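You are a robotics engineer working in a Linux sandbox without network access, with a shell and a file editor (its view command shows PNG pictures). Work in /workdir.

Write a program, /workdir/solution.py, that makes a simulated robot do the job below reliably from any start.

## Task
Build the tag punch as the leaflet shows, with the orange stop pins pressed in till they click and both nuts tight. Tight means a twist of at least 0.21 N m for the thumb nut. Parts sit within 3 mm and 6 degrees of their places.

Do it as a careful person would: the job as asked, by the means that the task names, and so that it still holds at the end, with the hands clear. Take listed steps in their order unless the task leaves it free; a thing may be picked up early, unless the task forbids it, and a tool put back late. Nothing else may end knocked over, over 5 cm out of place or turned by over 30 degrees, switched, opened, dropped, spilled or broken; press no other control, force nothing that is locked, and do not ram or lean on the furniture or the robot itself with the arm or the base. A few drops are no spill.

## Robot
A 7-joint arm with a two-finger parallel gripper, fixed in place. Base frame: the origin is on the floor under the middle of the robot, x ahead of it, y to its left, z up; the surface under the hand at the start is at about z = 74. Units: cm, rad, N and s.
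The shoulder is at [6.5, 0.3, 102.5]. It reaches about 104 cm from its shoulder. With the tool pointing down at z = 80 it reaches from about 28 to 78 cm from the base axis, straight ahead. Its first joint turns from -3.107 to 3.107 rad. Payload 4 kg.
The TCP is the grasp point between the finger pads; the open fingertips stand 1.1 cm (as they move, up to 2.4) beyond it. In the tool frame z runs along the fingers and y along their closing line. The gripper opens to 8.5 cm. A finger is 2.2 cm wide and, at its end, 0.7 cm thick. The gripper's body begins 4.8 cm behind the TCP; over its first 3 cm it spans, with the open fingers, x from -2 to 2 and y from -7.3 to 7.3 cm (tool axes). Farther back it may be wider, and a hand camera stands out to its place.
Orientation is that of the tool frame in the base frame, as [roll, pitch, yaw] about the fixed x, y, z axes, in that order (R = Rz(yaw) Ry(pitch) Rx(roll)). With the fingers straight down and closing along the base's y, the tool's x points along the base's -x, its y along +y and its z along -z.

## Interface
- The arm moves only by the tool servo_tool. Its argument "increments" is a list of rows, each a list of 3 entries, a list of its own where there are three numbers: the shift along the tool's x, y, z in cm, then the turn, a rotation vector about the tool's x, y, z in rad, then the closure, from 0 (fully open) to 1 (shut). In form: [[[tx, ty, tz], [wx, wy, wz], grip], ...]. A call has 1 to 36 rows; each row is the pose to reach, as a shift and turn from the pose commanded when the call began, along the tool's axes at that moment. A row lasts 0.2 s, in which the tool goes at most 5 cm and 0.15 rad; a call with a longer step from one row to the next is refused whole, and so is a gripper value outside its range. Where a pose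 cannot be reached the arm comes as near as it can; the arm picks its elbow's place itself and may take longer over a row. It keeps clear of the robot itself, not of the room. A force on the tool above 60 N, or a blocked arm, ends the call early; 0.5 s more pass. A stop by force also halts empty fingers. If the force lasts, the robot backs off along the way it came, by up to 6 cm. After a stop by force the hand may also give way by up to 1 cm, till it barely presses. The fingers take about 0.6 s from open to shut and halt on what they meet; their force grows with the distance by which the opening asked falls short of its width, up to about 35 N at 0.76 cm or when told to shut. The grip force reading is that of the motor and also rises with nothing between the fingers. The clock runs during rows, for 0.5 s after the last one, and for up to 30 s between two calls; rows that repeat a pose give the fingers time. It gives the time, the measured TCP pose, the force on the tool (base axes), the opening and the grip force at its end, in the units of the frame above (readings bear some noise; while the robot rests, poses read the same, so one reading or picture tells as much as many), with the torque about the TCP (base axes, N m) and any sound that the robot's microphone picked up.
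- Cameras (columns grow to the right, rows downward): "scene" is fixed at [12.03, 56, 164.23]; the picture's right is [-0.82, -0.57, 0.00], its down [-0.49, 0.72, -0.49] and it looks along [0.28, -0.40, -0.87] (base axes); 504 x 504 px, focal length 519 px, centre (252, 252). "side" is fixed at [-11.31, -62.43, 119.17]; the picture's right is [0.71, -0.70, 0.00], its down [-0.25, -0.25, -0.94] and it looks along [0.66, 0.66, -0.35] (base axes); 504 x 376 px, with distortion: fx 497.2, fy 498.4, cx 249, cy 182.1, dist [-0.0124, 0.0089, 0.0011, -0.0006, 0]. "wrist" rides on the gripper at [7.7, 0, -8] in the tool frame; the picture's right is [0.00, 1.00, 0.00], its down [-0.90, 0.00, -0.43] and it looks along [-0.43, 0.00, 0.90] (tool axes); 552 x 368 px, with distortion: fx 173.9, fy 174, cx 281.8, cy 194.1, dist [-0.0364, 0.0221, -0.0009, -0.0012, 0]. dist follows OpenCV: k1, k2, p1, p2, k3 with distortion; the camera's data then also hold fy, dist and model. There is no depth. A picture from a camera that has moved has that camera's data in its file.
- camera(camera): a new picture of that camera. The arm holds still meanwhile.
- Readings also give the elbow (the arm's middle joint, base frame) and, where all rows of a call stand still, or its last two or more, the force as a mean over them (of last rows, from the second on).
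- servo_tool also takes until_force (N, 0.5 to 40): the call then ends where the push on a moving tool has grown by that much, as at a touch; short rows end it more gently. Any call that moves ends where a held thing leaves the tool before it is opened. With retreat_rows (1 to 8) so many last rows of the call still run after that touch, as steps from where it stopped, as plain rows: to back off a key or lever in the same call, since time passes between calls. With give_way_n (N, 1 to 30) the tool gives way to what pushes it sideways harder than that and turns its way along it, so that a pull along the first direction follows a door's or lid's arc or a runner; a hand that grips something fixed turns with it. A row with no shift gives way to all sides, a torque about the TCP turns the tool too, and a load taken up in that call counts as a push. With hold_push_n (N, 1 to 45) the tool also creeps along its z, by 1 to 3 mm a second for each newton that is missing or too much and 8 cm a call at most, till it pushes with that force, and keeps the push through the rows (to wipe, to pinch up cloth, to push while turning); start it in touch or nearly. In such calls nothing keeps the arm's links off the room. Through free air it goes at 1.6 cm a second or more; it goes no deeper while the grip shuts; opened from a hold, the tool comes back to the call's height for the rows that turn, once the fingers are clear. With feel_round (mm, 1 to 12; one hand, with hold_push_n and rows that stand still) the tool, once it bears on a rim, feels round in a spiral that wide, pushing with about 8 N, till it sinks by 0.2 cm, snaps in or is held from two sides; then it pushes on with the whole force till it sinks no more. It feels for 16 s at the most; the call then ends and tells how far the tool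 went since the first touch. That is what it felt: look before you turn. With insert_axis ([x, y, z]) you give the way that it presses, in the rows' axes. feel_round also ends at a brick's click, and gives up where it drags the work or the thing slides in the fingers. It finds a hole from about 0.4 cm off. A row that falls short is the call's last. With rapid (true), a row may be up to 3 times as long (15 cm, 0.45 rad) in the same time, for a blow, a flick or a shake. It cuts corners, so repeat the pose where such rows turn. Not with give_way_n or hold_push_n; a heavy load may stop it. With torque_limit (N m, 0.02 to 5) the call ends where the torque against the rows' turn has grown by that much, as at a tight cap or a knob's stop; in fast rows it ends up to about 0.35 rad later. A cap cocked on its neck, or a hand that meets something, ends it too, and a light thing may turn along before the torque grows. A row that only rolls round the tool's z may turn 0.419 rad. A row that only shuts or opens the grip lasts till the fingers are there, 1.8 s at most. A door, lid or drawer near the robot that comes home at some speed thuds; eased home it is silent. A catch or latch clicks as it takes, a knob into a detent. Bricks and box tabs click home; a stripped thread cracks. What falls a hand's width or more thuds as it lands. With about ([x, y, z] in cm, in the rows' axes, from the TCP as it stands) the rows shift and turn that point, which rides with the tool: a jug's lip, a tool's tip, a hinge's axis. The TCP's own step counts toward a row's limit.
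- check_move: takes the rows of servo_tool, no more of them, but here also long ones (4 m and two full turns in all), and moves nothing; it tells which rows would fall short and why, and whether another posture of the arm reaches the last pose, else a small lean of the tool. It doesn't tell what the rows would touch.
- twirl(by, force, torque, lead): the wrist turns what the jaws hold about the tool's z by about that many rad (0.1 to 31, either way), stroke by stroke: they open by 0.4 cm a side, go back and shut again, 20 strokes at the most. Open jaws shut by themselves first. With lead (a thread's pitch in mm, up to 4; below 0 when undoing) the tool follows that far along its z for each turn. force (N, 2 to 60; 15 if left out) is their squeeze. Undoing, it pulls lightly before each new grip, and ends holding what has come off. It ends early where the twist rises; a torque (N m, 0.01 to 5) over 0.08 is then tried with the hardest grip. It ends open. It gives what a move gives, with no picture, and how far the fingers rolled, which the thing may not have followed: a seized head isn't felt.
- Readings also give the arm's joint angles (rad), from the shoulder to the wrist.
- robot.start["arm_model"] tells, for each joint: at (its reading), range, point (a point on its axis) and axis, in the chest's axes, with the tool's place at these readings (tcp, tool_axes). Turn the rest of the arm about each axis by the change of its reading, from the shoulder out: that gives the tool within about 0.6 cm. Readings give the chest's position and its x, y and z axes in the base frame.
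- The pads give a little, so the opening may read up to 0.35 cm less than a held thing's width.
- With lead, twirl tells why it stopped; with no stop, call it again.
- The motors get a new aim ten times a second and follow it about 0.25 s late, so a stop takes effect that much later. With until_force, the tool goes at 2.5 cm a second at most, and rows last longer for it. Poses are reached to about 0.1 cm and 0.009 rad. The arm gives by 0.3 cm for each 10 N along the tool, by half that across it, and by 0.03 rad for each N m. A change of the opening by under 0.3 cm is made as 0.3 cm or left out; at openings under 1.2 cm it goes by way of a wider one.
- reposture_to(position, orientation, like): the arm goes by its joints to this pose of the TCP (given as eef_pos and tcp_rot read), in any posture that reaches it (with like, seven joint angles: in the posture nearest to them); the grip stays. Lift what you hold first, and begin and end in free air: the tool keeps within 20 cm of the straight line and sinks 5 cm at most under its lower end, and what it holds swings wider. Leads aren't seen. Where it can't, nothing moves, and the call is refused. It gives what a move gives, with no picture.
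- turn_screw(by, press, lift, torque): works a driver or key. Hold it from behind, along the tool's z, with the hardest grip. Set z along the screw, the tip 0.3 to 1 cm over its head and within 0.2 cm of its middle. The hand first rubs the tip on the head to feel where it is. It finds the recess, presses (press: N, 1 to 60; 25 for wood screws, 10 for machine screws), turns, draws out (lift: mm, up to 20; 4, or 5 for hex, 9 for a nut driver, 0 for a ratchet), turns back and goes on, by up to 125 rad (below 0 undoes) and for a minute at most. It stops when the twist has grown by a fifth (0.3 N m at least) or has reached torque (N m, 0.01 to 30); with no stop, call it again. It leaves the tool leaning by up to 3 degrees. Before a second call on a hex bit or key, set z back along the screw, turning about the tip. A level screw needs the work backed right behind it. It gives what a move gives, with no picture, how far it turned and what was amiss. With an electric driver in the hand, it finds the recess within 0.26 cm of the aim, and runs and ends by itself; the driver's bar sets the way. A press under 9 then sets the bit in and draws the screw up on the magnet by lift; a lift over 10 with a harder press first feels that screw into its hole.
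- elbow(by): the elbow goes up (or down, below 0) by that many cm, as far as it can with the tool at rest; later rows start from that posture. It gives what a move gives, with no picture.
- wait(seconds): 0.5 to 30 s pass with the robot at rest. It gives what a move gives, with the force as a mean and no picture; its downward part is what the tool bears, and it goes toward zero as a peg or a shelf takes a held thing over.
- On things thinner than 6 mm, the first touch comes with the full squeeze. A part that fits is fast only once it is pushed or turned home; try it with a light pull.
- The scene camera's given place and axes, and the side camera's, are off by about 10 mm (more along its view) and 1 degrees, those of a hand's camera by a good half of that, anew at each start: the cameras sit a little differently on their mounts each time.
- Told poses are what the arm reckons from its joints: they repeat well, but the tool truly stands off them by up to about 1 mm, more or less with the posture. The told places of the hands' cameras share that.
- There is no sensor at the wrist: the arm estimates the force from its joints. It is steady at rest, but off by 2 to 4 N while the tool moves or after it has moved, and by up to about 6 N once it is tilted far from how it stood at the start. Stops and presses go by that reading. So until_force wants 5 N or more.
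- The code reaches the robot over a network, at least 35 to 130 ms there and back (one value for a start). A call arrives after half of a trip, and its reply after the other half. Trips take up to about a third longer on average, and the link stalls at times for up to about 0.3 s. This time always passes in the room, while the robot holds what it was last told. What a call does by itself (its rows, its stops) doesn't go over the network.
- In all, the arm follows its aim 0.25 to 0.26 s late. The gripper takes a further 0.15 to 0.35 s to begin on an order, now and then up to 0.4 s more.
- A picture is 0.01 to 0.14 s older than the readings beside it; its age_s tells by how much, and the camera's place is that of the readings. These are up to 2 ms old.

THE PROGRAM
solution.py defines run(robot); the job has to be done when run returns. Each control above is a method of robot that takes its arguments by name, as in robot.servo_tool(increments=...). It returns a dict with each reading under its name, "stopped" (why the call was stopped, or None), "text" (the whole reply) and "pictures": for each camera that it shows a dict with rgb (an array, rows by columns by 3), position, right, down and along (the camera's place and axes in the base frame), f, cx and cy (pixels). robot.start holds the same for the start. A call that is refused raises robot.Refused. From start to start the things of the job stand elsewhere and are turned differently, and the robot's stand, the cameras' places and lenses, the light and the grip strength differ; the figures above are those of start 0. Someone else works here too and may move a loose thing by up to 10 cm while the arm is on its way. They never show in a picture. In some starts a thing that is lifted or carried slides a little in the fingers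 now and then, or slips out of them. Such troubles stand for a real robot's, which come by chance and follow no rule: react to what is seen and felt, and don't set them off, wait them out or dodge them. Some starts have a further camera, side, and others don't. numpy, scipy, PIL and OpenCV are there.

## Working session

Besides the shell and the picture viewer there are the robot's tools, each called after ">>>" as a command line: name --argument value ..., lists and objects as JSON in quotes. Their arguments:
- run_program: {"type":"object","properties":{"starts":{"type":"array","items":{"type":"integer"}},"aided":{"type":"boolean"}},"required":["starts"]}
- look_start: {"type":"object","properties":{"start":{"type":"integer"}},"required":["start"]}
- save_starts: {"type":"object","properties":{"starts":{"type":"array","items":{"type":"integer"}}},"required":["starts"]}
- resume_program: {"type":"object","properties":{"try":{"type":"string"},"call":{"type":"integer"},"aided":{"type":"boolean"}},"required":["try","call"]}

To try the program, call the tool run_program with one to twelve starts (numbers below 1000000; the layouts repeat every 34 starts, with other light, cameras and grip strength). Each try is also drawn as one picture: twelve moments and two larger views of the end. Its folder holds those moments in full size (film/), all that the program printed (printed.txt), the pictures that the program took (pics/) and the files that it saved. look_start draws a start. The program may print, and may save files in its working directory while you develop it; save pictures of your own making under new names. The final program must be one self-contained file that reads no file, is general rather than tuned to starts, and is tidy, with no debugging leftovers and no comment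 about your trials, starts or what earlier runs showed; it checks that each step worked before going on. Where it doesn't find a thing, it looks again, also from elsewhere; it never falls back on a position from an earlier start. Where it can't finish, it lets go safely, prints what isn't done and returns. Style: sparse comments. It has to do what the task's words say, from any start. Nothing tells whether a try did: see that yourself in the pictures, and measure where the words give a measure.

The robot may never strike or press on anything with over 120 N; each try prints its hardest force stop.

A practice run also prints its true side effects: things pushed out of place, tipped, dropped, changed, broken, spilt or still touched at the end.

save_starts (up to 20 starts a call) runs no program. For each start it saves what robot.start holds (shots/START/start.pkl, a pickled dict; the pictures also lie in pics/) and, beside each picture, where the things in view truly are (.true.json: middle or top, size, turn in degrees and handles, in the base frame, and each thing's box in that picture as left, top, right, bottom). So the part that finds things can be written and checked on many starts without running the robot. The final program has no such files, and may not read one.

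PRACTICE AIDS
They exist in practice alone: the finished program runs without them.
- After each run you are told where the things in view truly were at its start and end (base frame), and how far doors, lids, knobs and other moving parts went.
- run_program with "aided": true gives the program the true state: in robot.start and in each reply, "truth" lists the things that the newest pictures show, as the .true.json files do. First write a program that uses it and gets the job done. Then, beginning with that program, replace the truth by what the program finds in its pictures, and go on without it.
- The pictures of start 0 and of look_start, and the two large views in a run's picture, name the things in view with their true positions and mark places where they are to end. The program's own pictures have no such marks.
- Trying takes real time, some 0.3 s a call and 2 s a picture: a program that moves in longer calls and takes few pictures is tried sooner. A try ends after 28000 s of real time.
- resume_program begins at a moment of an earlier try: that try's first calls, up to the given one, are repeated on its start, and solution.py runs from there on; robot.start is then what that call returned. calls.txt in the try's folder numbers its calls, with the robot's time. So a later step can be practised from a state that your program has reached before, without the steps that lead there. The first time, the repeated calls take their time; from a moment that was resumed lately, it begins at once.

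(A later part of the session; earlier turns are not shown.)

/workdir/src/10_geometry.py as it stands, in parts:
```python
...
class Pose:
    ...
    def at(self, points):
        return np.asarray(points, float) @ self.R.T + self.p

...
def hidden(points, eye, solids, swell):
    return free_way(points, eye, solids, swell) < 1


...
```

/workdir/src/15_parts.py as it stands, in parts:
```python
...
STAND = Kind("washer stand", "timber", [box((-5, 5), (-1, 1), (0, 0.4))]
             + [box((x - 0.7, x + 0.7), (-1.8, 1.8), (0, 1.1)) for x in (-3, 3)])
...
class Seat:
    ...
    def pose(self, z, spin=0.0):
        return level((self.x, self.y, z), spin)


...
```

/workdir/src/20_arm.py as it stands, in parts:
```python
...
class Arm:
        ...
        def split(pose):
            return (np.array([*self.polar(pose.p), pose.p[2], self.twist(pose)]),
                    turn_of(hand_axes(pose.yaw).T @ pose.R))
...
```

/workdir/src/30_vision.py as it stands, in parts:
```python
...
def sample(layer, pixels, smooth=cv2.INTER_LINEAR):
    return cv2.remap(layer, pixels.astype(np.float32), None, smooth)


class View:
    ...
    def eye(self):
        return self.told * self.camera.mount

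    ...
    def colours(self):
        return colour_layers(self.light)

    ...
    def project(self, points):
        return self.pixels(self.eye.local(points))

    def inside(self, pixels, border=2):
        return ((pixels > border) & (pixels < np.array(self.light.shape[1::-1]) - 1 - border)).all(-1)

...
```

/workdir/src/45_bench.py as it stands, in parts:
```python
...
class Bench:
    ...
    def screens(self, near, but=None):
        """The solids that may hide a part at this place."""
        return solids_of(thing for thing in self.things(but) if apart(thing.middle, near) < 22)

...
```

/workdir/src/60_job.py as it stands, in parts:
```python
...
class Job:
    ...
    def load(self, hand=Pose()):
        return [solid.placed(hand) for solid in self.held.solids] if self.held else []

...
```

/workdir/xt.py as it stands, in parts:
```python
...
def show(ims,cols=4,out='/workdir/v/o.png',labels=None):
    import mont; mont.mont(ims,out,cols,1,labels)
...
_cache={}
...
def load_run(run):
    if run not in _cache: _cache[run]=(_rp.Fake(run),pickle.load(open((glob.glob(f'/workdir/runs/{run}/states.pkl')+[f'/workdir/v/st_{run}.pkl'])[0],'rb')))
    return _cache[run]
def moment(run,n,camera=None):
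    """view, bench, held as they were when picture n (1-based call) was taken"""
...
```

View /workdir/runs/033_start85/film.png

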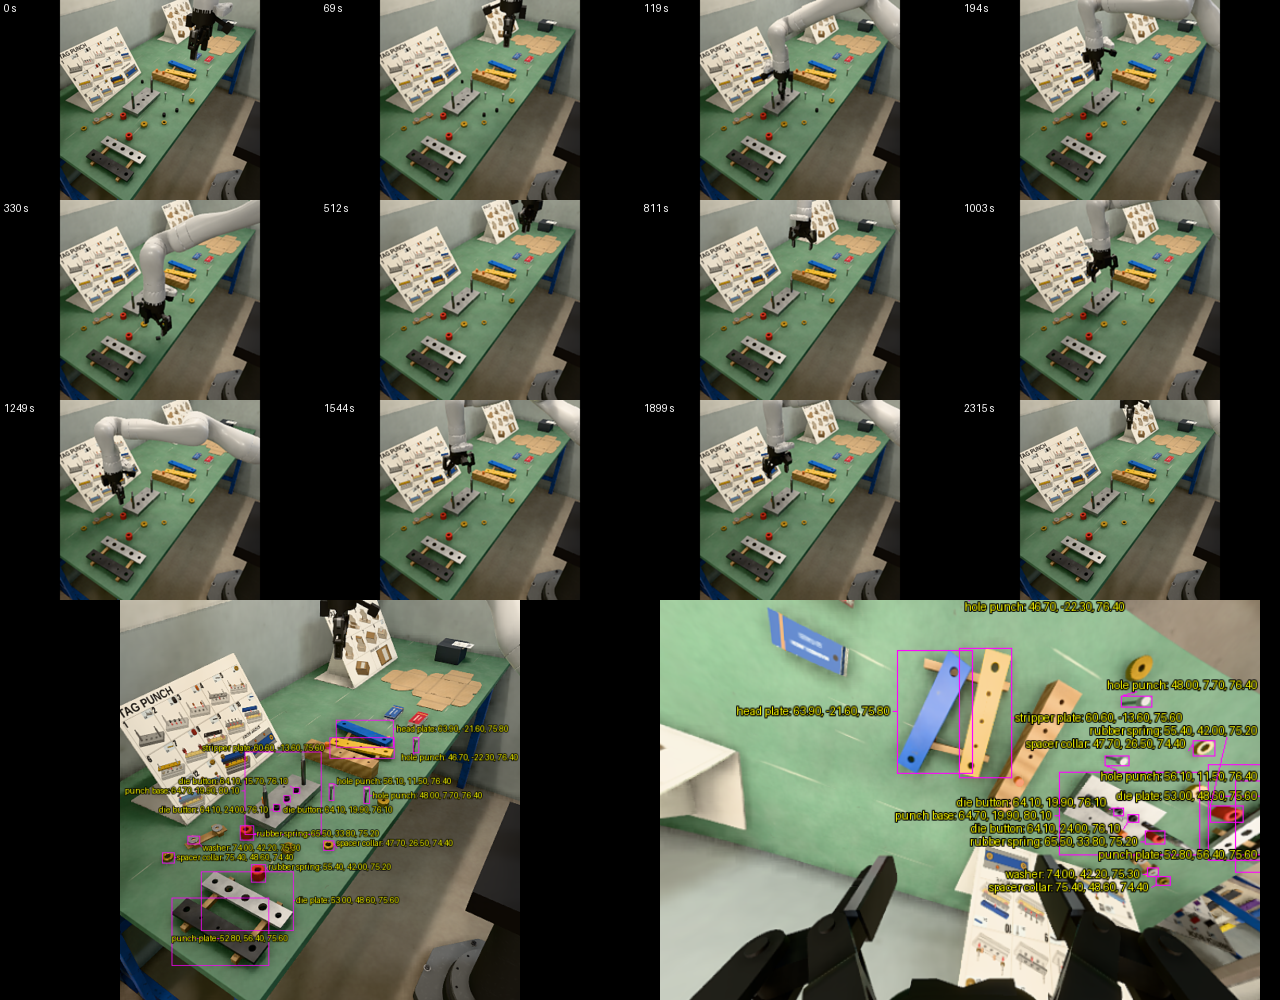

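```bash
cd /workdir && cat src/30_vision.py src/40_plan.py
```

```text
# ---------------------------------------------------------------- pictures

class Camera:
    """The hand camera; mount is how it really sits, against its told place."""

    def __init__(self, robot, arm):
        self.robot, self.arm = robot, arm
        self.mount = Pose()
        self.hands = []

    @property
    def to_hand(self):
        """The hand as seen from the camera's told place: a mean, since each pose reading bears some noise."""
        return Pose(np.mean([hand.p for hand in self.hands], 0), squared(np.mean([hand.R for hand in self.hands], 0)))

    def look(self):
        picture = self.robot.camera(camera="wrist")["pictures"]["wrist"]
        self.hands.append(told_place(picture).inverse() * self.arm.pose)
        return View(picture, self, self.arm.opening)


def squared(matrix):
    u, _, vt = np.linalg.svd(matrix)
    return u @ vt


def told_place(picture):
    return Pose(picture["position"], squared(np.array([picture["right"], picture["down"], picture["along"]]).T))


def sample(layer, pixels, smooth=cv2.INTER_LINEAR):
    return cv2.remap(layer, pixels.astype(np.float32), None, smooth)


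class View:
    def __init__(self, picture, camera, opening):
        self.camera = camera
        # Blur mixes light, not pixel values, so edges are found in linear light.
        self.light = cv2.GaussianBlur((np.asarray(picture["rgb"], np.float32) / 255) ** 2.2, (0, 0), 0.5)
        self.told = told_place(picture)
        self.hand = self.told * camera.to_hand
        self.fingers = [solid.placed(self.hand) for solid in finger_solids(opening)]
        self.focus = np.array([picture["f"], picture.get("fy", picture["f"])])
        self.centre = np.array([picture["cx"], picture["cy"]]) - 0.5
        self.dist = np.array(picture.get("dist", np.zeros(5)), float)

    @property
    def eye(self):
        return self.told * self.camera.mount

    @cached_property
    def colours(self):
        return colour_layers(self.light)

    def pixels(self, local):
        depth = np.maximum(local[..., 2], 1e-3)
        x, y = np.clip(local[..., 0] / depth, -3, 3), np.clip(local[..., 1] / depth, -3, 3)
        k1, k2, p1, p2 = self.dist[:4]
        r = x * x + y * y
        bulge = 1 + k1 * r + k2 * r * r
        return np.stack([x * bulge + 2 * p1 * x * y + p2 * (r + 2 * x * x),
                         y * bulge + p1 * (r + 2 * y * y) + 2 * p2 * x * y], -1) * self.focus + self.centre

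    def project(self, points):
        return self.pixels(self.eye.local(points))

    def inside(self, pixels, border=2):
        return ((pixels > border) & (pixels < np.array(self.light.shape[1::-1]) - 1 - border)).all(-1)

    def shade(self, pixels, colour):
        return sample(self.colours[colour], pixels) / np.float32(255)

    def clear_of(self, solids, covers=()):
        """A layer that is 1 where neither the fingers nor these solids show; the covers may hide them."""
        height, width = self.light.shape[:2]
        pixels = np.stack(np.meshgrid(np.arange(1.5, width, 4), np.arange(1.5, height, 4)), -1)
        rays = np.dstack([(pixels - self.centre) / self.focus, np.ones(pixels.shape[:2])])
        ends = self.eye.at(200 * rays).reshape(-1, 3)
        clear = free_way(ends, self.eye.p, self.fingers + list(solids), 0.3) >= free_way(ends, self.eye.p, covers, 0)
        clear = cv2.resize(clear.reshape(pixels.shape[:2]).astype(np.float32), (width, height))
        return cv2.erode((clear > 0.9).astype(np.float32), np.ones((5, 5)))

    def edges(self, kind, pose, others):
        """The visible edge points of a part, and their normals in the picture."""
        if kind is PUNCH and pose.tilt > 1:
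            kind, pose = GLINT, pose.raised(0.16)
        eye = self.eye.p
        points, tangents = kind.edges(pose.local(eye))
        points, tangents = pose.at(points), tangents @ pose.R.T
        pixels = self.project(points)
        shown = self.inside(pixels, 5) & ~hidden(points, eye, self.fingers, 0.1) & ~hidden(points, eye, others, -0.02)
        along = unit(self.project(points + 0.01 * tangents) - pixels)
        return points[shown], (along[:, ::-1] * (1, -1))[shown]

    def nearest_edges(self, pixels, normals, reach):
        """Offsets along the normals to the best edge within reach, and its contrast."""
        steps = np.arange(-reach - 1, reach + 1.01, 0.25)
        profile = sample(self.light, pixels[:, None] + steps[:, None] * normals[:, None], cv2.INTER_CUBIC)
        profile *= 116 / (np.abs(profile).mean(1, keepdims=True) + 0.004) ** 0.55
        slope = np.linalg.norm(profile[:, 4:] - profile[:, :-4], axis=2)
        before, here, after, offsets = slope[:, :-4], slope[:, 2:-2], slope[:, 4:], steps[4:-4]
        peaks = here * (here >= slope[:, 1:-3]) * (here >= slope[:, 3:-1])
        best = np.arange(len(pixels)), np.argmax(np.sqrt(peaks) * np.exp(-0.5 * (offsets / reach) ** 2), 1)
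        bend = np.minimum(before[best] - 2 * here[best] + after[best], -1e-6)
        return offsets[best[1]] + 0.5 * np.clip(0.5 * (before[best] - after[best]) / bend, -1, 1), peaks[best]


def nudged(pose, step):
    return pose * Pose(step[:3], turn(step[3:6]))


def align(kind, pose, views, spans, others=()):
    """Shifts a part, by up to these spans, to where its edges match the pictures best."""
    steps = [np.linspace(-span, span, 2 * int(span / 0.1) + 1) for span in spans]
    shifts = np.stack(np.meshgrid(*steps), -1).reshape(-1, 3)
    score = np.zeros(len(shifts))
    for view in views:
        points, normals = view.edges(kind, pose, others)
        if len(points):
            pixels = view.project(points + shifts[:, None])
            ahead, behind = (255 * sample(view.light, pixels + by * normals) ** (1 / 2.2) for by in (0.7, -0.7))
            score += np.sqrt(np.minimum(np.linalg.norm(ahead - behind, axis=2), 60)).sum(1)
    return pose.moved(shifts[np.argmax(score)])


def likeness(kind, pose, views, others):
    """The share of the part's body that shows its colour."""
    points = pose.at(kind.centre + 0.7 * (kind.body.skin(0.8) - kind.centre))
    shades = []
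    for view in views:
        pixels = view.project(points)
        shown = view.inside(pixels) & ~hidden(points, view.eye.p, view.fingers + others, -0.02)
        shades += list(view.shade(pixels[None], kind.colour)[0, shown])
    return float(np.mean(shades)) if shades else 0.0


def fit(kind, pose, views, slack, others=(), reaches=(3, 2, 1.5, 1.5), pivot=(0, 0, 0), calibrate=False):
    """Fits a part's edges to the pictures. slack is how far it may shift and turn about pivot, on its own axes.

    Gives the pose and the share of its edges that the pictures bear out."""
    camera, hinge = views[0].camera, Pose(pivot)
    scale = np.r_[slack, [1.0] * 3 + [0.03] * 3 if calibrate else []]
    start, mount, state, support = pose * hinge, camera.mount, np.zeros(len(scale)), 0.0

    def poses(x):
        x = x * scale
        return nudged(start, x) * hinge.inverse(), nudged(mount, x[6:]) if calibrate else mount

    for reach in reaches:
        pose, camera.mount = poses(state)
        varied = [poses(state + 1e-3 * axis) for axis in np.eye(len(scale))]
        rows = []
        for view in views:
            points, normals = view.edges(kind, pose, others)
            if len(points):
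                pixels, own = view.project(points), pose.local(points)
                slopes = [((view.pixels((view.told * m).local(p.at(own))) - pixels) * normals).sum(1) / 1e-3
                          for p, m in varied]
                rows.append(np.column_stack([*view.nearest_edges(pixels, normals, reach), *slopes]))
        if sum(map(len, rows)) < 8:
            return pose, 0.0
        rows = np.vstack(rows)
        offsets, contrast, slopes = rows[:, 0], rows[:, 1], rows[:, 2:]
        step = np.zeros(len(scale))
        for _ in range(6):
            miss = offsets - slopes @ step
            weight = np.clip((contrast - 5) / 25, 0, 1) / (1 + (miss / (reach / 5)) ** 2) / 0.4 ** 2
            step = np.linalg.solve(slopes.T * weight @ slopes + np.eye(len(scale)), slopes.T * weight @ offsets - state)
        state = state + step
        support = float(np.mean((np.abs(offsets - slopes @ step) < 0.7) & (contrast > 9)))
    pose, camera.mount = poses(state)
    return pose, support


# ---------------------------------------------------------------- finding things by colour

HUES = {"green": (195, 250, 0.04), "yellow": (262, 298, 0.08), "wood": (298, 323, 0.07),
        "orange": (318, 345, 0.11), "red": (343, 375, 0.14), "blue": (100, 165, 0.10)}


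def ramp(value, low, high):
    return np.clip((value - low) / (high - low), 0, 1)


def colour_layers(light):
    """How much each pixel is of each colour. The green table top serves as the reference."""
    red, green, blue = light.transpose(2, 0, 1)
    mat = (green > 1.35 * red) & (green > 1.2 * blue) & (green > 0.04)
    reference = np.median(light[mat], 0) if mat.mean() > 0.01 else np.array([0.16, 0.3, 0.19])
    red, green, blue = (((light + 0.002) / reference * (0.52, 1, 0.63)) ** (1 / 2.2)).transpose(2, 0, 1)
    total = red + green + blue
    a, b = (red - green) / total, (blue - green) / total
    hue, strength = np.degrees(np.arctan2(b, a)), np.hypot(a, b)
    layers = {name: ((hue - low) % 360 < high - low) * ramp(strength, 0.7 * least, 1.3 * least)
              for name, (low, high, least) in HUES.items()}
    layers["grey"] = ramp(strength, 0.075, 0.04) * ramp(total, 1.8, 2.3)
    layers["other"] = 1 - layers["green"]
    layers["timber"] = layers["wood"] + 0.5 * layers["yellow"]
    layers["white"] = ramp(strength, 0.06, 0.04) * ramp(total, 2.6, 3.2)
    layers["black"] = ramp(strength, 0.2, 0.14) * ramp(total + 5 * np.minimum(strength, 0.08), 2.45, 1.85)
    return {name: np.round(255 * layer).astype(np.uint8) for name, layer in layers.items()}


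class Plan:
    """Pictures laid over one another, as maps of a level above the table."""

    def __init__(self, views, middle, span, step, screens=(), covers=()):
        self.step = step
        steps = np.arange(-span, span, step)
        self.cells = np.stack(np.meshgrid(middle[0] + steps, middle[1] + steps, [TABLE]), -1)[:, :, 0]
        self.views = [(view, view.clear_of(screens, covers)) for view in views]

    def layer(self, colour, height):
        """The share of the pictures that show this colour at each place, and the places that are seen at all."""
        total, weights = np.zeros((2, *self.cells.shape[:2]), np.float32)
        coarse = cv2.resize(self.cells, None, fx=0.25, fy=0.25) + height * UP
        for view, clear in self.views:
            sight = view.eye.p - coarse
            sharp = (sight[..., 2] / np.linalg.norm(sight, axis=2) ** 2) ** 2
            pixels, sharp = (cv2.resize(x.astype(np.float32), total.shape[::-1]) for x in (view.project(coarse), sharp))
            weight = sample(clear, pixels) * sharp
            total += weight * view.shade(pixels, colour)
            weights += weight
        return total / np.maximum(weights, 1e-9), (weights > 1e-6).astype(np.float32)

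    def stencil(self, solids, reach):
        """The distance of nearby cells from the outline of these solids, seen from above."""
        n = int(reach / self.step)
        grid = np.stack(np.meshgrid(*[np.arange(-n, n + 1) * self.step] * 2, [0.0]), -1)[:, :, 0]
        return np.min([solid.distance(grid + solid.frame.p[2] * UP) for solid in solids], 0)

    def table(self):
        """The outline of the green top. Things on it may cut it into pieces, so gaps are bridged."""
        green = cv2.morphologyEx((self.layer("green", 0)[0] > 0.5).astype(np.uint8), cv2.MORPH_OPEN, np.ones((5, 5)))
        green = cv2.morphologyEx(green, cv2.MORPH_CLOSE, np.ones((31, 31)))
        count, labels, stats, _ = cv2.connectedComponentsWithStats(green)
        if count < 2:
            raise Setback("the table is not in view")
        return cv2.convexHull(self.cells[labels == 1 + np.argmax(stats[1:, cv2.CC_STAT_AREA])][:, :2].astype(np.float32))

    def mask(self, outline):
        out = np.zeros(self.cells.shape[:2], np.uint8)
        cv2.fillConvexPoly(out, np.round((outline - self.cells[0, 0, :2]) / self.step).astype(np.int32), 1)
        return cv2.dilate(out, np.ones((int(1.5 / self.step) | 1,) * 2)) > 0

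    def bare_places(self, outline):
        """Places on the table, each with its distance from the nearest thing or edge."""
        green = cv2.blur(self.layer("green", 0.3)[0], (3, 3))
        free = cv2.distanceTransform(((green > 0.6) & self.mask(outline)).astype(np.uint8), cv2.DIST_L2, 5) * self.step
        return [(place, room) for place, room in zip(self.cells[::8, ::8].reshape(-1, 3), free[::8, ::8].ravel()) if room > 4]

    def under(self, things, margin):
        out = np.zeros(self.cells.shape[:2], bool)
        for thing in things:
            for solid in thing.solids if thing.kind is not LEAFLET else ():
                column, row = (solid.frame.p - self.cells[0, 0])[:2] / self.step
                n = (np.linalg.norm(solid.half) + margin) / self.step + 2
                near = np.s_[max(int(row - n), 0):max(int(row + n), 0), max(int(column - n), 0):max(int(column + n), 0)]
                out[near] |= solid.distance(self.cells[near] + (solid.frame.p[2] - TABLE) * UP) < margin
        return out

    def match(self, kind, rest):
        """Scores each place for a part that lies like rest, at its best yaw: its colour inside the outline, none around."""
        lying = rest.tilt > 1
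        colour, seen = self.layer(kind.colour, rest.at(kind.centre)[2] + (0 if kind.plain or lying else kind.body.half[2]))
        colour += 0.5 * (1 - seen)
        best, yaws = np.full(colour.shape, -1.0), np.zeros(colour.shape)
        for yaw in np.arange(0, 2 * np.pi, 0.13) if lying else [0.0] if kind.round else np.arange(0, np.pi, 0.065):
            solids = [solid.placed(level((0, 0, 0), yaw) * rest) for solid in kind.solids]
            gap = self.stencil(solids, kind.body.half[0] + kind.body.half[1] + (3 if kind.round else 1))
            inside, around = gap < 0, (gap > 0.25) & (gap < 1.1)
            score = cv2.filter2D(colour, -1, (inside / inside.sum() - around / around.sum()).astype(np.float32))
            yaws[score > best] = yaw
            best = np.maximum(best, score)
        return best, yaws

    def peaks(self, kind, rest, allowed, count):
        """The best matching poses among the allowed places, with their scores."""
        score, yaws = self.match(kind, rest)
        score, found = np.where(allowed, score, -1), []
        for _ in range(count):
            at = np.unravel_index(np.argmax(score), score.shape)
            pose = level(self.cells[at], yaws[at]) * rest
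            found.append((float(score[at]), pose))
            score[self.under([Thing(kind, pose)], kind.width / 2 + 0.5)] = -1
        return found

    def patches(self, kind, low, high, count):
        """Where patches of a part's colour and size are, the clearest first. The masks say where to look."""
        rests = [Pose(z * UP) for z in np.arange(-1 if kind is PIN else 0, 13.6, 0.5 if kind.round else 1.0)]
        if kind is PUNCH:
            rests = [Pose(z * UP) for z in np.arange(-3, 7.6, 0.5)]
            rests += [kind.lying().moved((1.9, 0, z)) for z in (0, 0.6, 1.2, 2.2, 4.4, 7.8)]
        found = []
        for rest in rests:
            allowed = low if rest.at(kind.centre)[2] < 6.3 else high
            if allowed.any():
                found += self.peaks(kind, rest, allowed, count)
        kept = []
        for score, pose in sorted(found, key=lambda entry: -entry[0] - 0.15 * entry[1].tilt):
            if score > 0.12 and all(apart(pose.at(kind.centre), other.at(kind.centre)) > 0.6 * kind.width for _, other in kept):
                kept.append((score, pose))
        return kept[:count]

    def leaflets(self):
        """Likely poses of the white card that leans back from a line on the table."""
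        slope = Pose(R=turn([1.05, 0, 0]))
        rows = [(y, self.layer("white", slope.at((0, y, 0))[2])[0]) for y in (0.8, 8, 16, 24)]
        rows.append((-1.5, self.layer("other", 0)[0]))
        n, across = int(30 / self.step), np.arange(-24.5, 25)
        found = []
        for yaw in np.arange(0, 2 * np.pi, 0.06):
            score = 0
            for y, layer in rows:
                kernel = np.zeros((2 * n + 1, 2 * n + 1), np.float32)
                points = level((0, 0, 0), yaw).at([(x, y * (0.5 if y > 0 else 1), 0) for x in across])
                column, row = np.round(points[:, :2] / self.step).astype(int).T + n
                np.add.at(kernel, (row, column), np.where(np.abs(across) < 21, 1 / 42, -1 / 8) if y > 0 else -2 / 50)
                score += cv2.filter2D(layer, -1, kernel, borderType=cv2.BORDER_CONSTANT)
            at = np.unravel_index(np.argmax(score), score.shape)
            found.append((score[at], level(self.cells[at] + 0.5 * UP, yaw) * slope))
        return [pose for _, pose in sorted(found, key=lambda entry: -entry[0])[:12]]
```

```bash
cd /workdir && cat xt.py t55.py t58.py; cat src/15_parts.py
```

```text
import glob,pickle,sys,types
for _f in sorted(glob.glob('/workdir/src/[1-8]*.py')): exec(compile(open(_f).read(),_f,'exec'))
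sys.path.insert(0,'/workdir')
note=print
View.image = property(lambda v: 255 * v.light ** (1 / 2.2))
def snap(*a): pass
np.set_printoptions(precision=3,suppress=True,linewidth=170)
def extra(L):
    return [l[:200] for l in L['text'].split('\n') if l.split(':')[0] not in ('t','eef_pos','tcp_rot','wrist_force','ft_torque','opening','gripper_force','joint angles','elbow','chest position','chest axes') and not l.startswith('joints allow')]
def fake_camera(start):
    if not isinstance(start,dict): start=pickle.load(open(f'/workdir/shots/{start}/start.pkl','rb'))
    r=types.SimpleNamespace(start=start); c=Camera(r,Arm(r)); c.hands=[Pose((7.72,-.007,-7.966),np.array([[0,1,0],[-.9026,0,-.4305],[-.4305,0,.9026]]).T).inverse()]; return c
def overlay(view,items,others=(),size=420,pad=10):
    U=[view.project(view.edges(k,p,others)[0]) for k,p in items]; u=np.vstack(U)
    if not len(u): return np.zeros((50,50,3),np.uint8)
    lo=np.clip(u.min(0)-pad,0,None).astype(int); hi=np.minimum(u.max(0)+pad,[552,368]).astype(int)
    S=min(12,size/max(hi-lo))
    im=np.clip(255*(view.image[lo[1]:hi[1],lo[0]:hi[0],::-1]/255)**.8,0,255).astype(np.uint8)
    im=cv2.resize(im,None,fx=S,fy=S,interpolation=cv2.INTER_CUBIC)
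    for w in (u-lo+.5)*S: cv2.circle(im,(int(w[0]),int(w[1])),1,(255,0,255),-1)
    return im
def show(ims,cols=4,out='/workdir/v/o.png',labels=None):
    import mont; mont.mont(ims,out,cols,1,labels)
import replay as _rp
_cache={}
def KIND(name): return next(v for v in globals().values() if isinstance(v,Kind) and v.name==name)
def load_run(run):
    if run not in _cache: _cache[run]=(_rp.Fake(run),pickle.load(open((glob.glob(f'/workdir/runs/{run}/states.pkl')+[f'/workdir/v/st_{run}.pkl'])[0],'rb')))
    return _cache[run]
def moment(run,n,camera=None):
    """view, bench, held as they were when picture n (1-based call) was taken"""
    f,st=load_run(run); e=st[n]
    if camera is None: camera=fake_camera(f.start); camera.hands=[Pose(*e['to_hand'])]; camera.mount=Pose(*e['mount'])
    held=e['held'] and Thing(KIND(e['held'][0]),Pose(*e['held'][1]))
    v=View(f.reply(n-1)['pictures']['wrist'],camera,e['opening']); v.n=n; v.load=[s.placed(v.hand) for s in held.solids] if held else []
    b=Bench(); b.outline=e['outline']; b.clutter=e['clutter']
    if e['base']: b.base=Thing(BASE,Pose(*e['base'])); b.leaflet=Thing(LEAFLET,Pose(*e['leaflet']))
    b.fitted=[Thing(KIND(k),Pose(*p)) for k,p in e['fitted']]; b.loose=[Thing(KIND(k),Pose(*p)) for k,p in e['loose']]
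    return v,b,held
from t39 import *
run=sys.argv[1]
f,st=load_run(run); ns=[int(x) for x in sys.argv[2:]] or sorted(st)[:6]
ims=[np.asarray(f.reply(n-1)['pictures']['wrist']['rgb'])[...,::-1].copy() for n in ns]
show(ims,3,labels=[str(n) for n in ns])
# replays every search of these runs: make_out + planner
from t23 import *
import xt,re,os
from multiprocessing import Pool
def searches(run):
    t=open(f'runs/{run}/log.txt').read(); kind=None; rec=0; out=[]; L=t.split('\n')
    for i,l in enumerate(L):
        m=re.match(r'([a-z ]+) t\d+ #(\d+) ',l)
        if m and m[1]=='recover': rec=int(m[2])
        elif m: kind=m[1]; rec=int(m[2]) if ' base [' in l else rec
        m=re.match(r'  search at \[(.*)\] #(\d+)',l)
        if m:
            old=[float(re.search(r'-> (-?[\d.]+)',x)[1]) for x in L[i+1:i+4] if 'made out' in x and x.endswith('True')]
            out.append((run,kind,np.array(m[1].split(),float),int(m[2]),rec,max(old,default=0)))
    return out
def setup(run,kind,place,n,rec):
    f,st=load_run(run); ns=[k for k in sorted(st) if n<k<=n+9][:4]
    v,b,_=moment(run,ns[0]); V=[moment(run,k,v.camera)[0] for k in ns]
    return f,st,v,b,V
def bare(run,st,rec,b,cam):
    sv=[moment(run,k,cam)[0] for k in sorted(st) if k>rec][:14]; sv=[w for w in sv if w.hand.p[2]>105][:10]
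    b.bare=Plan(sv,b.base.pose.p,64,.4,b.leaflet.solids).bare_places(b.outline)
def say(pl,th,seat):
    for name,g in (('seat',lambda:pl.to_seat(th,seat)),('up',lambda:pl.to_table(th,False)),('lie',lambda:th.fallen and pl.to_table(th,True))):
        g=g()
        if g: return '%s tilt %.1f lean %.1f%s'%(name,g.hand(th.pose).tilt,np.arcsin(g.hold.R[0,2]),' ENDS' if abs(g.hold.R[1,2])>.7 else '')
    return 'NOGRIP'+str([(o.kind.name,bool(pl.to_table(o,False))) for o in pl.bench.crowding([th])])
def one(a):
    run,name,place,n,rec,old=a; log=[]; xt.note=lambda *a,**k:log.append(' '.join(map(str,a))); xt._tape=[]
    kind=KIND(name); f,st,v,b,V=setup(run,kind,place,n,rec); t0=time.time()
    if not b.make_out(kind,V,place): return f'{run} #{n} {name} old {old} none' if old>.44 else None
    th=b.loose[-1]
    if not th.fallen and old>.65: return None
    bare(run,st,rec,b,v.camera); done=[t.kind for t in b.fitted]
    seat=[s for s in SEATS if s.kind is kind][min(done.count(kind),sum(s.kind is kind for s in SEATS)-1)]
    l=next(x for x in log if str(th.middle.round(2)) in x)
    return f'{run} #{n} {name} old {old} {l.strip()[8:]} roll {th.rolling} '+say(Planner(Arm(f),b),th,seat)+' %.0fs'%(time.time()-t0)
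if __name__=='__main__':
    A=sum((searches(r) for r in sys.argv[1:]),[]); print(len(A))
    with Pool(2) as p:
        for l in p.imap(one,A,4):
            if l: print(l,flush=True)


# ---------------------------------------------------------------- the parts

def circle(x, y, z, radius):
    a = np.linspace(0, 2 * np.pi, int(14 + 16 * radius), endpoint=False)
    return (np.c_[x + radius * np.cos(a), y + radius * np.sin(a), z + 0 * a], np.c_[-np.sin(a), np.cos(a), 0 * a])


def stroke(a, b):
    a, b = np.array(a, float), np.array(b, float)
    n = int(np.ceil(np.linalg.norm(b - a) / 0.35))
    return a + np.outer((np.arange(n) + 0.5) / n, b - a), np.tile(unit(b - a), (n, 1))


@dataclass(eq=False)
class Kind:
    """A part's shape, from the middle of its underside. The first solid is the one that is gripped."""
    name: str
    colour: str
    solids: list
    holes: list = ()
    plain: bool = False  # top and sides look alike, so that only the outline shows well
    stand: float = 0.0  # height of the rack or block that it is laid out on
    grip: float = 0.15  # height of the fingertips above its underside
    squeeze: float = 9.0
    slope: float = 0.0

    def __post_init__(self):
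        self.body = self.solids[0]
        self.round = self.body.round
        self.width = 2 * self.body.half[1]
        self.centre = self.body.frame.p
        self.height = self.centre[2] + self.body.half[2]
        self.reversible = len(self.solids) == 1
        self.flip = Pose(2 * self.centre, turn([np.pi, 0, 0]))

    def lying(self, yaw=0.0):
        """The pose of a round part on its side, its middle over the origin. A punch leans on its tip."""
        return level(self.width / 2 * UP, yaw) * Pose(R=turn([0, np.pi / 2 - self.slope, 0])) * Pose(-self.centre)

    def across(self, hold):
        """The width between the fingers: a part is held by its sides, or else by its ends."""
        return self.height if abs(hold.R[1, 2]) > 0.7 else self.width

    def edges(self, eye):
        """Points and tangents of the edges that show best from eye, in the part's own frame."""
        side = 1 if eye[2] > self.centre[2] else -1
        face = self.centre[2] + side * self.body.half[2]
        sidelong = self.round and abs(unit(eye - self.centre)[2]) < 0.55
        curves = [circle(x, y, face, radius) for x, y, radius in self.holes if not sidelong]
        for solid in self.solids:
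            (x, y, z), (a, b, c) = solid.frame.p, solid.half
            near, far = z + side * c, z - side * c
            if solid.round:
                toward = np.arctan2(eye[1] - y, eye[0] - x)
                spread = np.arccos(min(1.0, a / max(apart(eye, (x, y)), 1e-6)))
                points, tangents = circle(x, y, near, a)
                facing = (points - (x, y, near)) @ flat(toward) > a * np.cos(spread)
                rim = facing != (side * (eye[2] - near) > 0) if sidelong else slice(None)
                curves.append((points[rim], tangents[rim]))
                if self.plain or c > 3 * a or sidelong:
                    flanks = [np.array([x, y, 0]) + a * flat(toward + s * spread) for s in (-1, 1)]
                    curves += [stroke(p + near * UP, p + far * UP) for p in flanks if spread > 0.5]
                    curves.append((points[facing] + (far - near) * UP, tangents[facing]))
            else:
                corners = np.array([(a, b), (-a, b), (-a, -b), (a, -b), (a, b)]) + (x, y)
                facing = [eye[1] > y + b, eye[0] < x - a, eye[1] < y - b, eye[0] > x + a]
                for p, q, faces in zip(corners, corners[1:], facing):
                    at = far if self.plain and faces else near
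                    curves.append(stroke((*p, at), (*q, at)))
        points, tangents = (np.vstack(part) for part in zip(*curves))
        shown = ~hidden(points, eye, self.solids, -0.03)
        return points[shown], tangents[shown]


POSTS = (-7.8, 7.8)
POCKETS = (-4.2, 0.0, 4.2)
PIN_HOLES = ((-4.0, 3.7), (4.0, 3.7))
BASE_TOP, POST_TOP, NUT_TIGHT, STUD_TOP = 2.2, 9.9, 10.35, 12.15
LEAD = 0.125


def ring(name, colour, radius, height, bore, **more):
    return Kind(name, colour, [drum(radius, 0, height)], [(0, 0, bore)], **more)


def plate(name, colour, height, bore=None, **more):
    holes = [(x, 0, 0.64) for x in POSTS] + [(x, 0, bore) for x in POCKETS if bore]
    return Kind(name, colour, [box((-9.7, 9.7), (-2, 2), (0, height))], holes, stand=1.2, **more)


BASE = Kind("base", "other", [box((-10, 10), (-4.0, 5.2), (0, BASE_TOP))]
            + [drum(0.6, BASE_TOP, POST_TOP - 0.25, x) for x in POSTS]
            + [drum(0.29, STUD_TOP - 0.1, STUD_TOP, x) for x in POSTS],
            [(x, 0, 0.84) for x in POCKETS] + [(x, y, 0.33) for x, y in PIN_HOLES])
STUDS = [drum(0.4, POST_TOP - 0.25, STUD_TOP, x) for x in POSTS]
BUTTON = Kind("die button", "black", [drum(0.79, 0.03, 1.76)], [(0, 0, 0.37)], plain=True, grip=0.75)
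COLLAR = ring("spacer collar", "yellow", 1.17, 0.8, 0.67, grip=0.12)
SPRING = Kind("rubber spring", "red", [drum(1.38, 0.15, 2.3)], [(0, 0, 0.62)], plain=True, grip=0.5, squeeze=0.65)
WASHER = ring("washer", "grey", 1.17, 0.4, 0.46, stand=1.1, grip=-0.25)
NUT = ring("thumb nut", "yellow", 1.46, 1.5, 0.47, grip=0.3)
PIN = Kind("stop pin", "orange", [drum(0.69, 0.8, 2.6), drum(0.28, 0, 0.8)], plain=True, stand=3.6, grip=1.25)
SHANK = Kind("stop pin's shank", "grey", [drum(0.15, 0, 0.8)])
PUNCH = Kind("hole punch", "grey", [drum(0.62, 3.9, 4.75), drum(0.25, 0, 3.9)], grip=3.95, slope=0.097)
# On its side the polished punch mirrors the table, so that only its upper part shows.
GLINT = Kind("hole punch", "grey", [drum(0.46, 3.9, 4.75), drum(0.18, 0, 3.9)])
DIE_PLATE = plate("die plate", "grey", 0.8, 0.86)
STRIPPER = plate("stripper plate", "yellow", 0.8, 0.36)
PUNCH_PLATE = plate("punch plate", "black", 0.8, 0.32, plain=True)
HEAD_PLATE = plate("head plate", "blue", 1.2, grip=0.3)
BLOCK = Kind("pin block", "timber", [box((-11.1, 11.1), (-2.2, 2.2), (0, 4.4))])
STAND = Kind("washer stand", "timber", [box((-5, 5), (-1, 1), (0, 0.4))]
             + [box((x - 0.7, x + 0.7), (-1.8, 1.8), (0, 1.1)) for x in (-3, 3)])
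HOLDERS = {PIN: BLOCK, WASHER: STAND}
LEAFLET = Kind("leaflet", "white", [box((-21, 21), (0, 29.7), (-0.3, 0))])


@dataclass(eq=False)
class Thing:
    kind: Kind
    pose: Pose
    views: tuple = ()  # the close pictures in which it was made out, if it had to be searched for

    @property
    def solids(self):
        return [solid.placed(self.pose) for solid in self.kind.solids]

    @property
    def middle(self):
        return self.pose.at(self.kind.centre)

    @property
    def fallen(self):
        return self.kind.round and self.pose.R[2, 2] < 0.999

    @property
    def faint(self):
        return self.kind is PUNCH and self.pose.tilt > 1

    @property
    def rolling(self):
        """Whether it lies on its side on the bare table, its x axis pointing down."""
        return self.pose.R[2, 0] < -0.99 and abs(self.middle[2] - TABLE - self.kind.width / 2) < 0.04


@dataclass(eq=False)
class Seat:
    """A part's place in the base's frame."""
    kind: Kind
    x: float
    y: float
    z: float
    gates: tuple  # heights at which it may catch on its way down
    catch: float  # how far off it may be and still go in
    drop: float = 0.0  # the last of the way, where the fingers cannot follow

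    def pose(self, z, spin=0.0):
        return level((self.x, self.y, z), spin)


ON_POSTS = (STUD_TOP, POST_TOP)
SEATS = [*[Seat(BUTTON, x, 0, 1.2, (BASE_TOP,), 0.05, 0.42) for x in POCKETS],
         *[Seat(PIN, x, y, 1.4, (BASE_TOP,), 0.09) for x, y in PIN_HOLES],
         Seat(DIE_PLATE, 0, 0, 2.2, (*ON_POSTS, 3.0), 0.08),
         *[Seat(COLLAR, x, 0, 3.0, ON_POSTS, 0.1, 2.1) for x in POSTS],
         Seat(STRIPPER, 0, 0, 3.8, ON_POSTS, 0.08),
         *[Seat(SPRING, x, 0, 4.6, ON_POSTS, 0.1, 0.15) for x in POSTS],
         Seat(PUNCH_PLATE, 0, 0, 7.0, ON_POSTS, 0.08),
         *[Seat(PUNCH, x, 0, 4.0, (7.8, 4.6), 0.08, 0.1) for x in POCKETS],
         Seat(HEAD_PLATE, 0, 0, 8.8, ON_POSTS, 0.08),
         *[Seat(WASHER, x, 0, 10.0, (STUD_TOP,), 0.1, 0.45) for x in POSTS],
         *[Seat(NUT, x, 0, 11.07, (STUD_TOP,), 0.1) for x in POSTS]]
```

```bash
cd /workdir && cat t39.py | head -20; cat t23.py | head; cat > t65.py <<'E'
# colour classes of given pictures
from xt import *
import sys
run=sys.argv[1]; ims=[]; L=[]
PAL=dict(green=(0,160,0),yellow=(0,255,255),wood=(60,120,170),orange=(0,120,255),red=(0,0,255),blue=(255,0,0),grey=(200,200,200),black=(90,0,90))
for n in sys.argv[2:]:
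    v,b,_=moment(run,int(n)); im=np.clip(v.image[...,::-1],0,255).astype(np.uint8)
    c=np.zeros(im.shape)
    for k,col in PAL.items(): c+=v.colours[k][...,None]/255*np.array(col)
    ims+=[im,np.clip(c,0,255).astype(np.uint8)]; L+=[n,n]
    light=v.light; red, green, blue = light.transpose(2, 0, 1)
    mat = (green > 1.35 * red) & (green > 1.2 * blue) & (green > 0.04)
    print(n,mat.mean(),np.median(light[mat],0))
show(ims,2,labels=L)
E
python3 - <<'E'
import pickle
st=pickle.load(open('/workdir/runs/033_start85/states.pkl','rb')); print(sorted(st)[:20], [k for k in sorted(st) if 465<k<480])
E
```

```text
# first surveys of all recorded layouts: outline + stock vs truth
from t23 import *
import xt,os,json
from multiprocessing import Pool
from t7 import true_things
def first_views(run):
    f,st=load_run(run); ns=sorted(st)[:14]
    cam=fake_camera(f.start); cam.hands=[Pose(*st[ns[-1]]['to_hand'])]
    V=[moment(run,n,cam)[0] for n in ns]
    close=[v for v in V[10:] if v.hand.p[2]<100]
    return f,cam,V[:10],close
def runs():
    R={}
    for d in sorted(glob.glob('runs/02[1-9]_start*')+glob.glob('runs/03[0-9]_start*')):
        b=os.path.basename(d)
        if os.path.exists(d+'/states.pkl') or os.path.exists(f'v/st_{b}.pkl'): R.setdefault(int(b.split('start')[1])%34,b)
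    return R
def one(run):
    xt.note=lambda *a,**k:None
    f,cam,V,close=first_views(run)
# offline: search for lying pin (start 11) and dropped washer (start 14) in recorded survey views
from xt import *
import time
def views_at(run,a,b):
    f,st=load_run(run); ns=[n for n in st if a<=n<=b]
    v,bench,held=moment(run,ns[-1]); cam=v.camera
    return [moment(run,n,cam)[0] for n in ns],bench
if __name__=='__main__':
  for run,a,b,kind,kinds,near in (('021_start11',193,212,PIN,[s.kind for s in SEATS[4:]],(33.5,52.5,74)),('021_start14',498,517,WASHER,[WASHER,NUT,NUT],(71,25,74))):
    views,bench=views_at(run,a,b); t=time.time()
[4, 6, 8, 10, 12, 14, 16, 18, 20, 22, 24, 26, 28, 30, 35, 37, 40, 44, 47, 54] [467, 470, 472, 474, 476, 478]
```

```bash
cd /workdir && python3 t65.py 033_start85 6 18 470 474
```

```text
6 0.24789303717706365 [0.405 0.681 0.407]
18 0.33102945809703843 [0.36  0.606 0.359]
470 0.5938386105860114 [0.32  0.538 0.325]
474 0.6384146581600504 [0.357 0.614 0.365]
```

View /workdir/v/o.png

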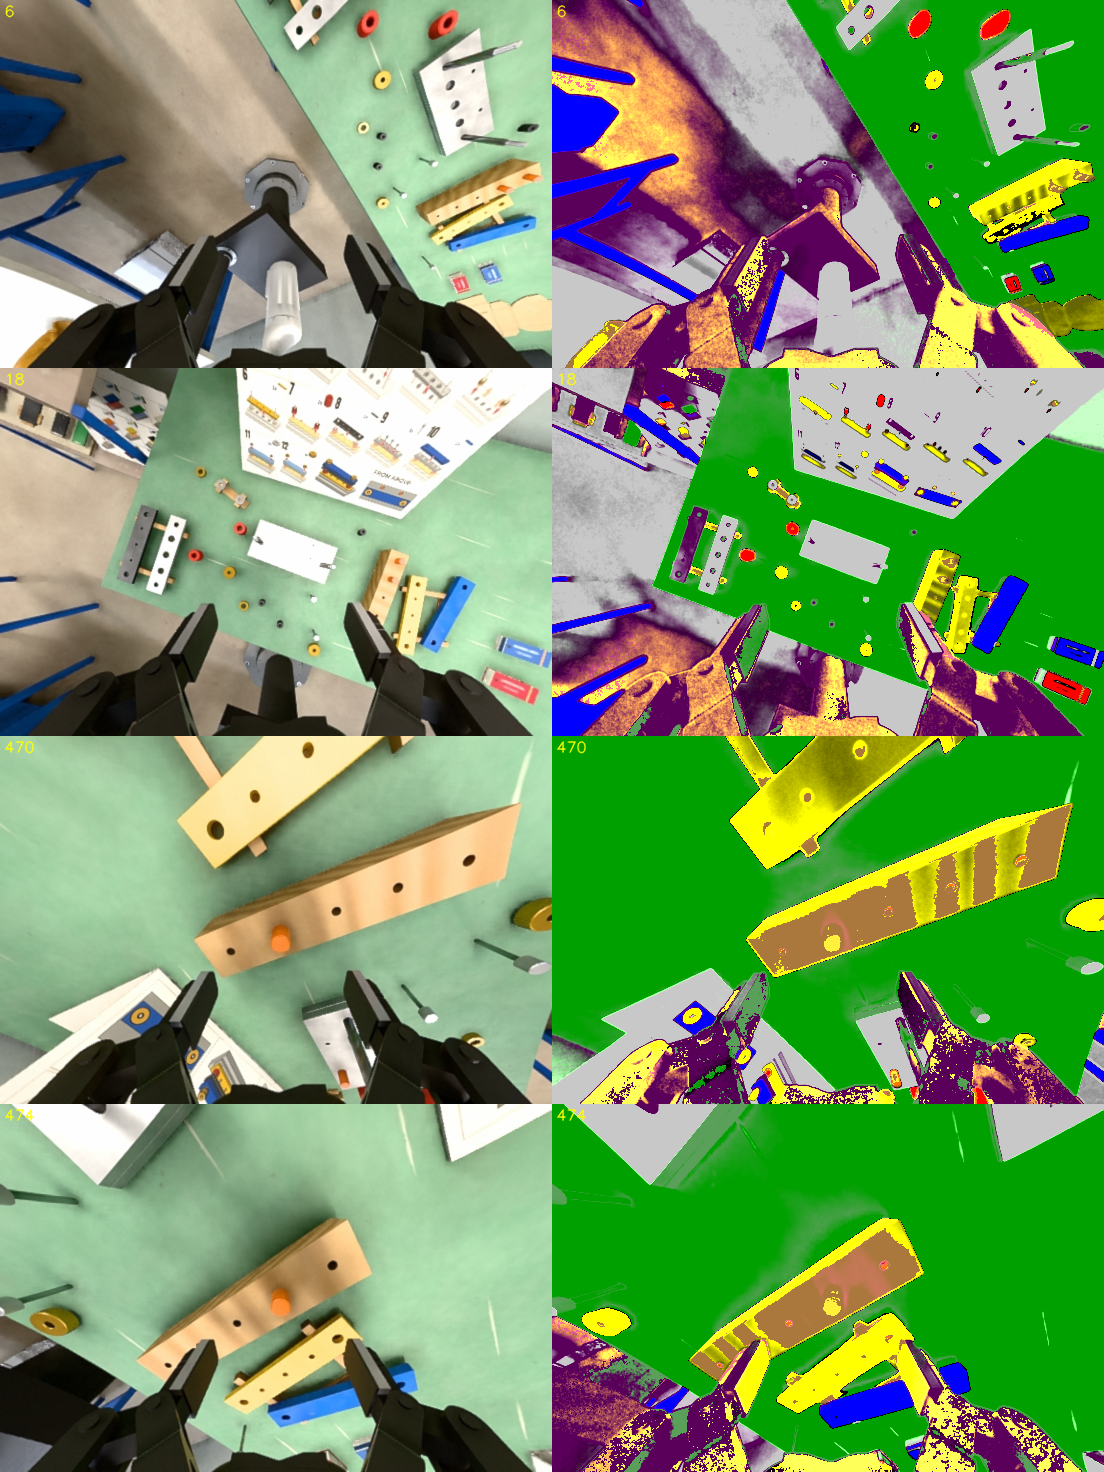

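```bash
cd /workdir && cat > t66.py <<'E'
# colours of the parts in the first survey of each recorded start
from xt import *
import xt,os,sys
from multiprocessing import Pool
def runs():
    R={}
    for d in sorted(glob.glob('runs/02[1-9]_start*')+glob.glob('runs/03[0-9]_start*')):
        b=os.path.basename(d)
        if os.path.exists(d+'/states.pkl') or os.path.exists(f'v/st_{b}.pkl'): R.setdefault(int(b.split('start')[1]),b)
    return R
def one(run):
    xt.note=lambda *a,**k:None
    try:
        f,st=load_run(run); ns=sorted(st)
        if len(ns)<15: return run,None
        v,b,_=moment(run,ns[14]); V=[moment(run,n,v.camera)[0] for n in ns[:14]]
    except Exception as e: return run,None
    out={}
    for th in b.loose:
        k=th.kind
        if k.round: P=np.array([(k.body.half[0]*r*np.cos(a),k.body.half[0]*r*np.sin(a),k.height) for a in np.arange(0,6.28,1) for r in ((.3,) if not k.holes else (.5+.5*k.holes[0][2]/k.body.half[0],))])
        else: P=np.array([(x,y,k.height) for x in np.arange(-.8,.9,.2)*k.body.half[0] for y in (-1.4,1.4)]) if k is not STAND else np.array([(x,0,.4) for x in (-1,0,1)])
        P=th.pose.at(P)
        for w in V:
            if np.linalg.norm(w.eye.p-th.middle)>48: continue
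            u=w.project(P); ok=w.inside(u)&~hidden(P,w.eye.p,w.fingers+b.screens(th.middle,th),.1)
            if ok.sum()<3: continue
            red, green, blue = w.light.transpose(2, 0, 1)
            mat = (green > 1.35 * red) & (green > 1.2 * blue) & (green > 0.04)
            ref=np.median(w.light[mat],0) if mat.mean()>.01 else np.array([.16,.3,.19])
            out.setdefault(k.name,[]).append(np.r_[np.median(sample(w.light,u[ok][None])[0],0),ref])
    xt._cache.clear()
    return run,out
if __name__=='__main__':
    with Pool(2) as p: R=dict(p.map(one,list(runs().values()),1))
    pickle.dump(R,open('v/colours.pkl','wb')); print(len(R),[r for r in R if R[r] is None])
E
time python3 t66.py
```

```text
63 []
real	0m21.050s
user	0m34.326s
sys	0m2.529s
```

```bash
cd /workdir && cat > t67.py <<'E'
import pickle,numpy as np
R=pickle.load(open('v/colours.pkl','rb'))
def hs(x):
    r,g,b=(((x[:,:3]+.002)/x[:,3:]*(0.52,1,.63))**(1/2.2)).T; t=r+g+b; a,bb=(r-g)/t,(b-g)/t
    return np.degrees(np.arctan2(bb,a))%360,np.hypot(a,bb),t
rows=[]
for run,o in R.items():
    ref=np.median(np.vstack(sum(o.values(),[]))[:,3:],0)
    s='%-13s ref %.2f %.2f %.2f |'%(run,ref[1],ref[0]/ref[1],ref[2]/ref[1])
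    for k in ('stop pin','pin block','washer stand','stripper plate','spacer collar','rubber spring'):
        if k in o:
            x=np.array(o[k]); h,st,t=hs(x); h=np.where(h<100,h+360,h)
            s+=' %3.0f %.2f r%.2f|'%(np.median(h),np.median(st),np.median(x[:,0]))
        else: s+=' '*15+'|'
    rows.append((ref[1],s))
print(' '*35+'pin            block            stand          stripper        collar         spring')
for _,s in sorted(rows): print(s)
E
python3 t67.py
```

```text
Traceback (most recent call last):
  File "/workdir/t67.py", line 8, in <module>
    ref=np.median(np.vstack(sum(o.values(),[]))[:,3:],0)
                  ~~~~~~~~~^^^^^^^^^^^^^^^^^^^^
ValueError: need at least one array to concatenate
```

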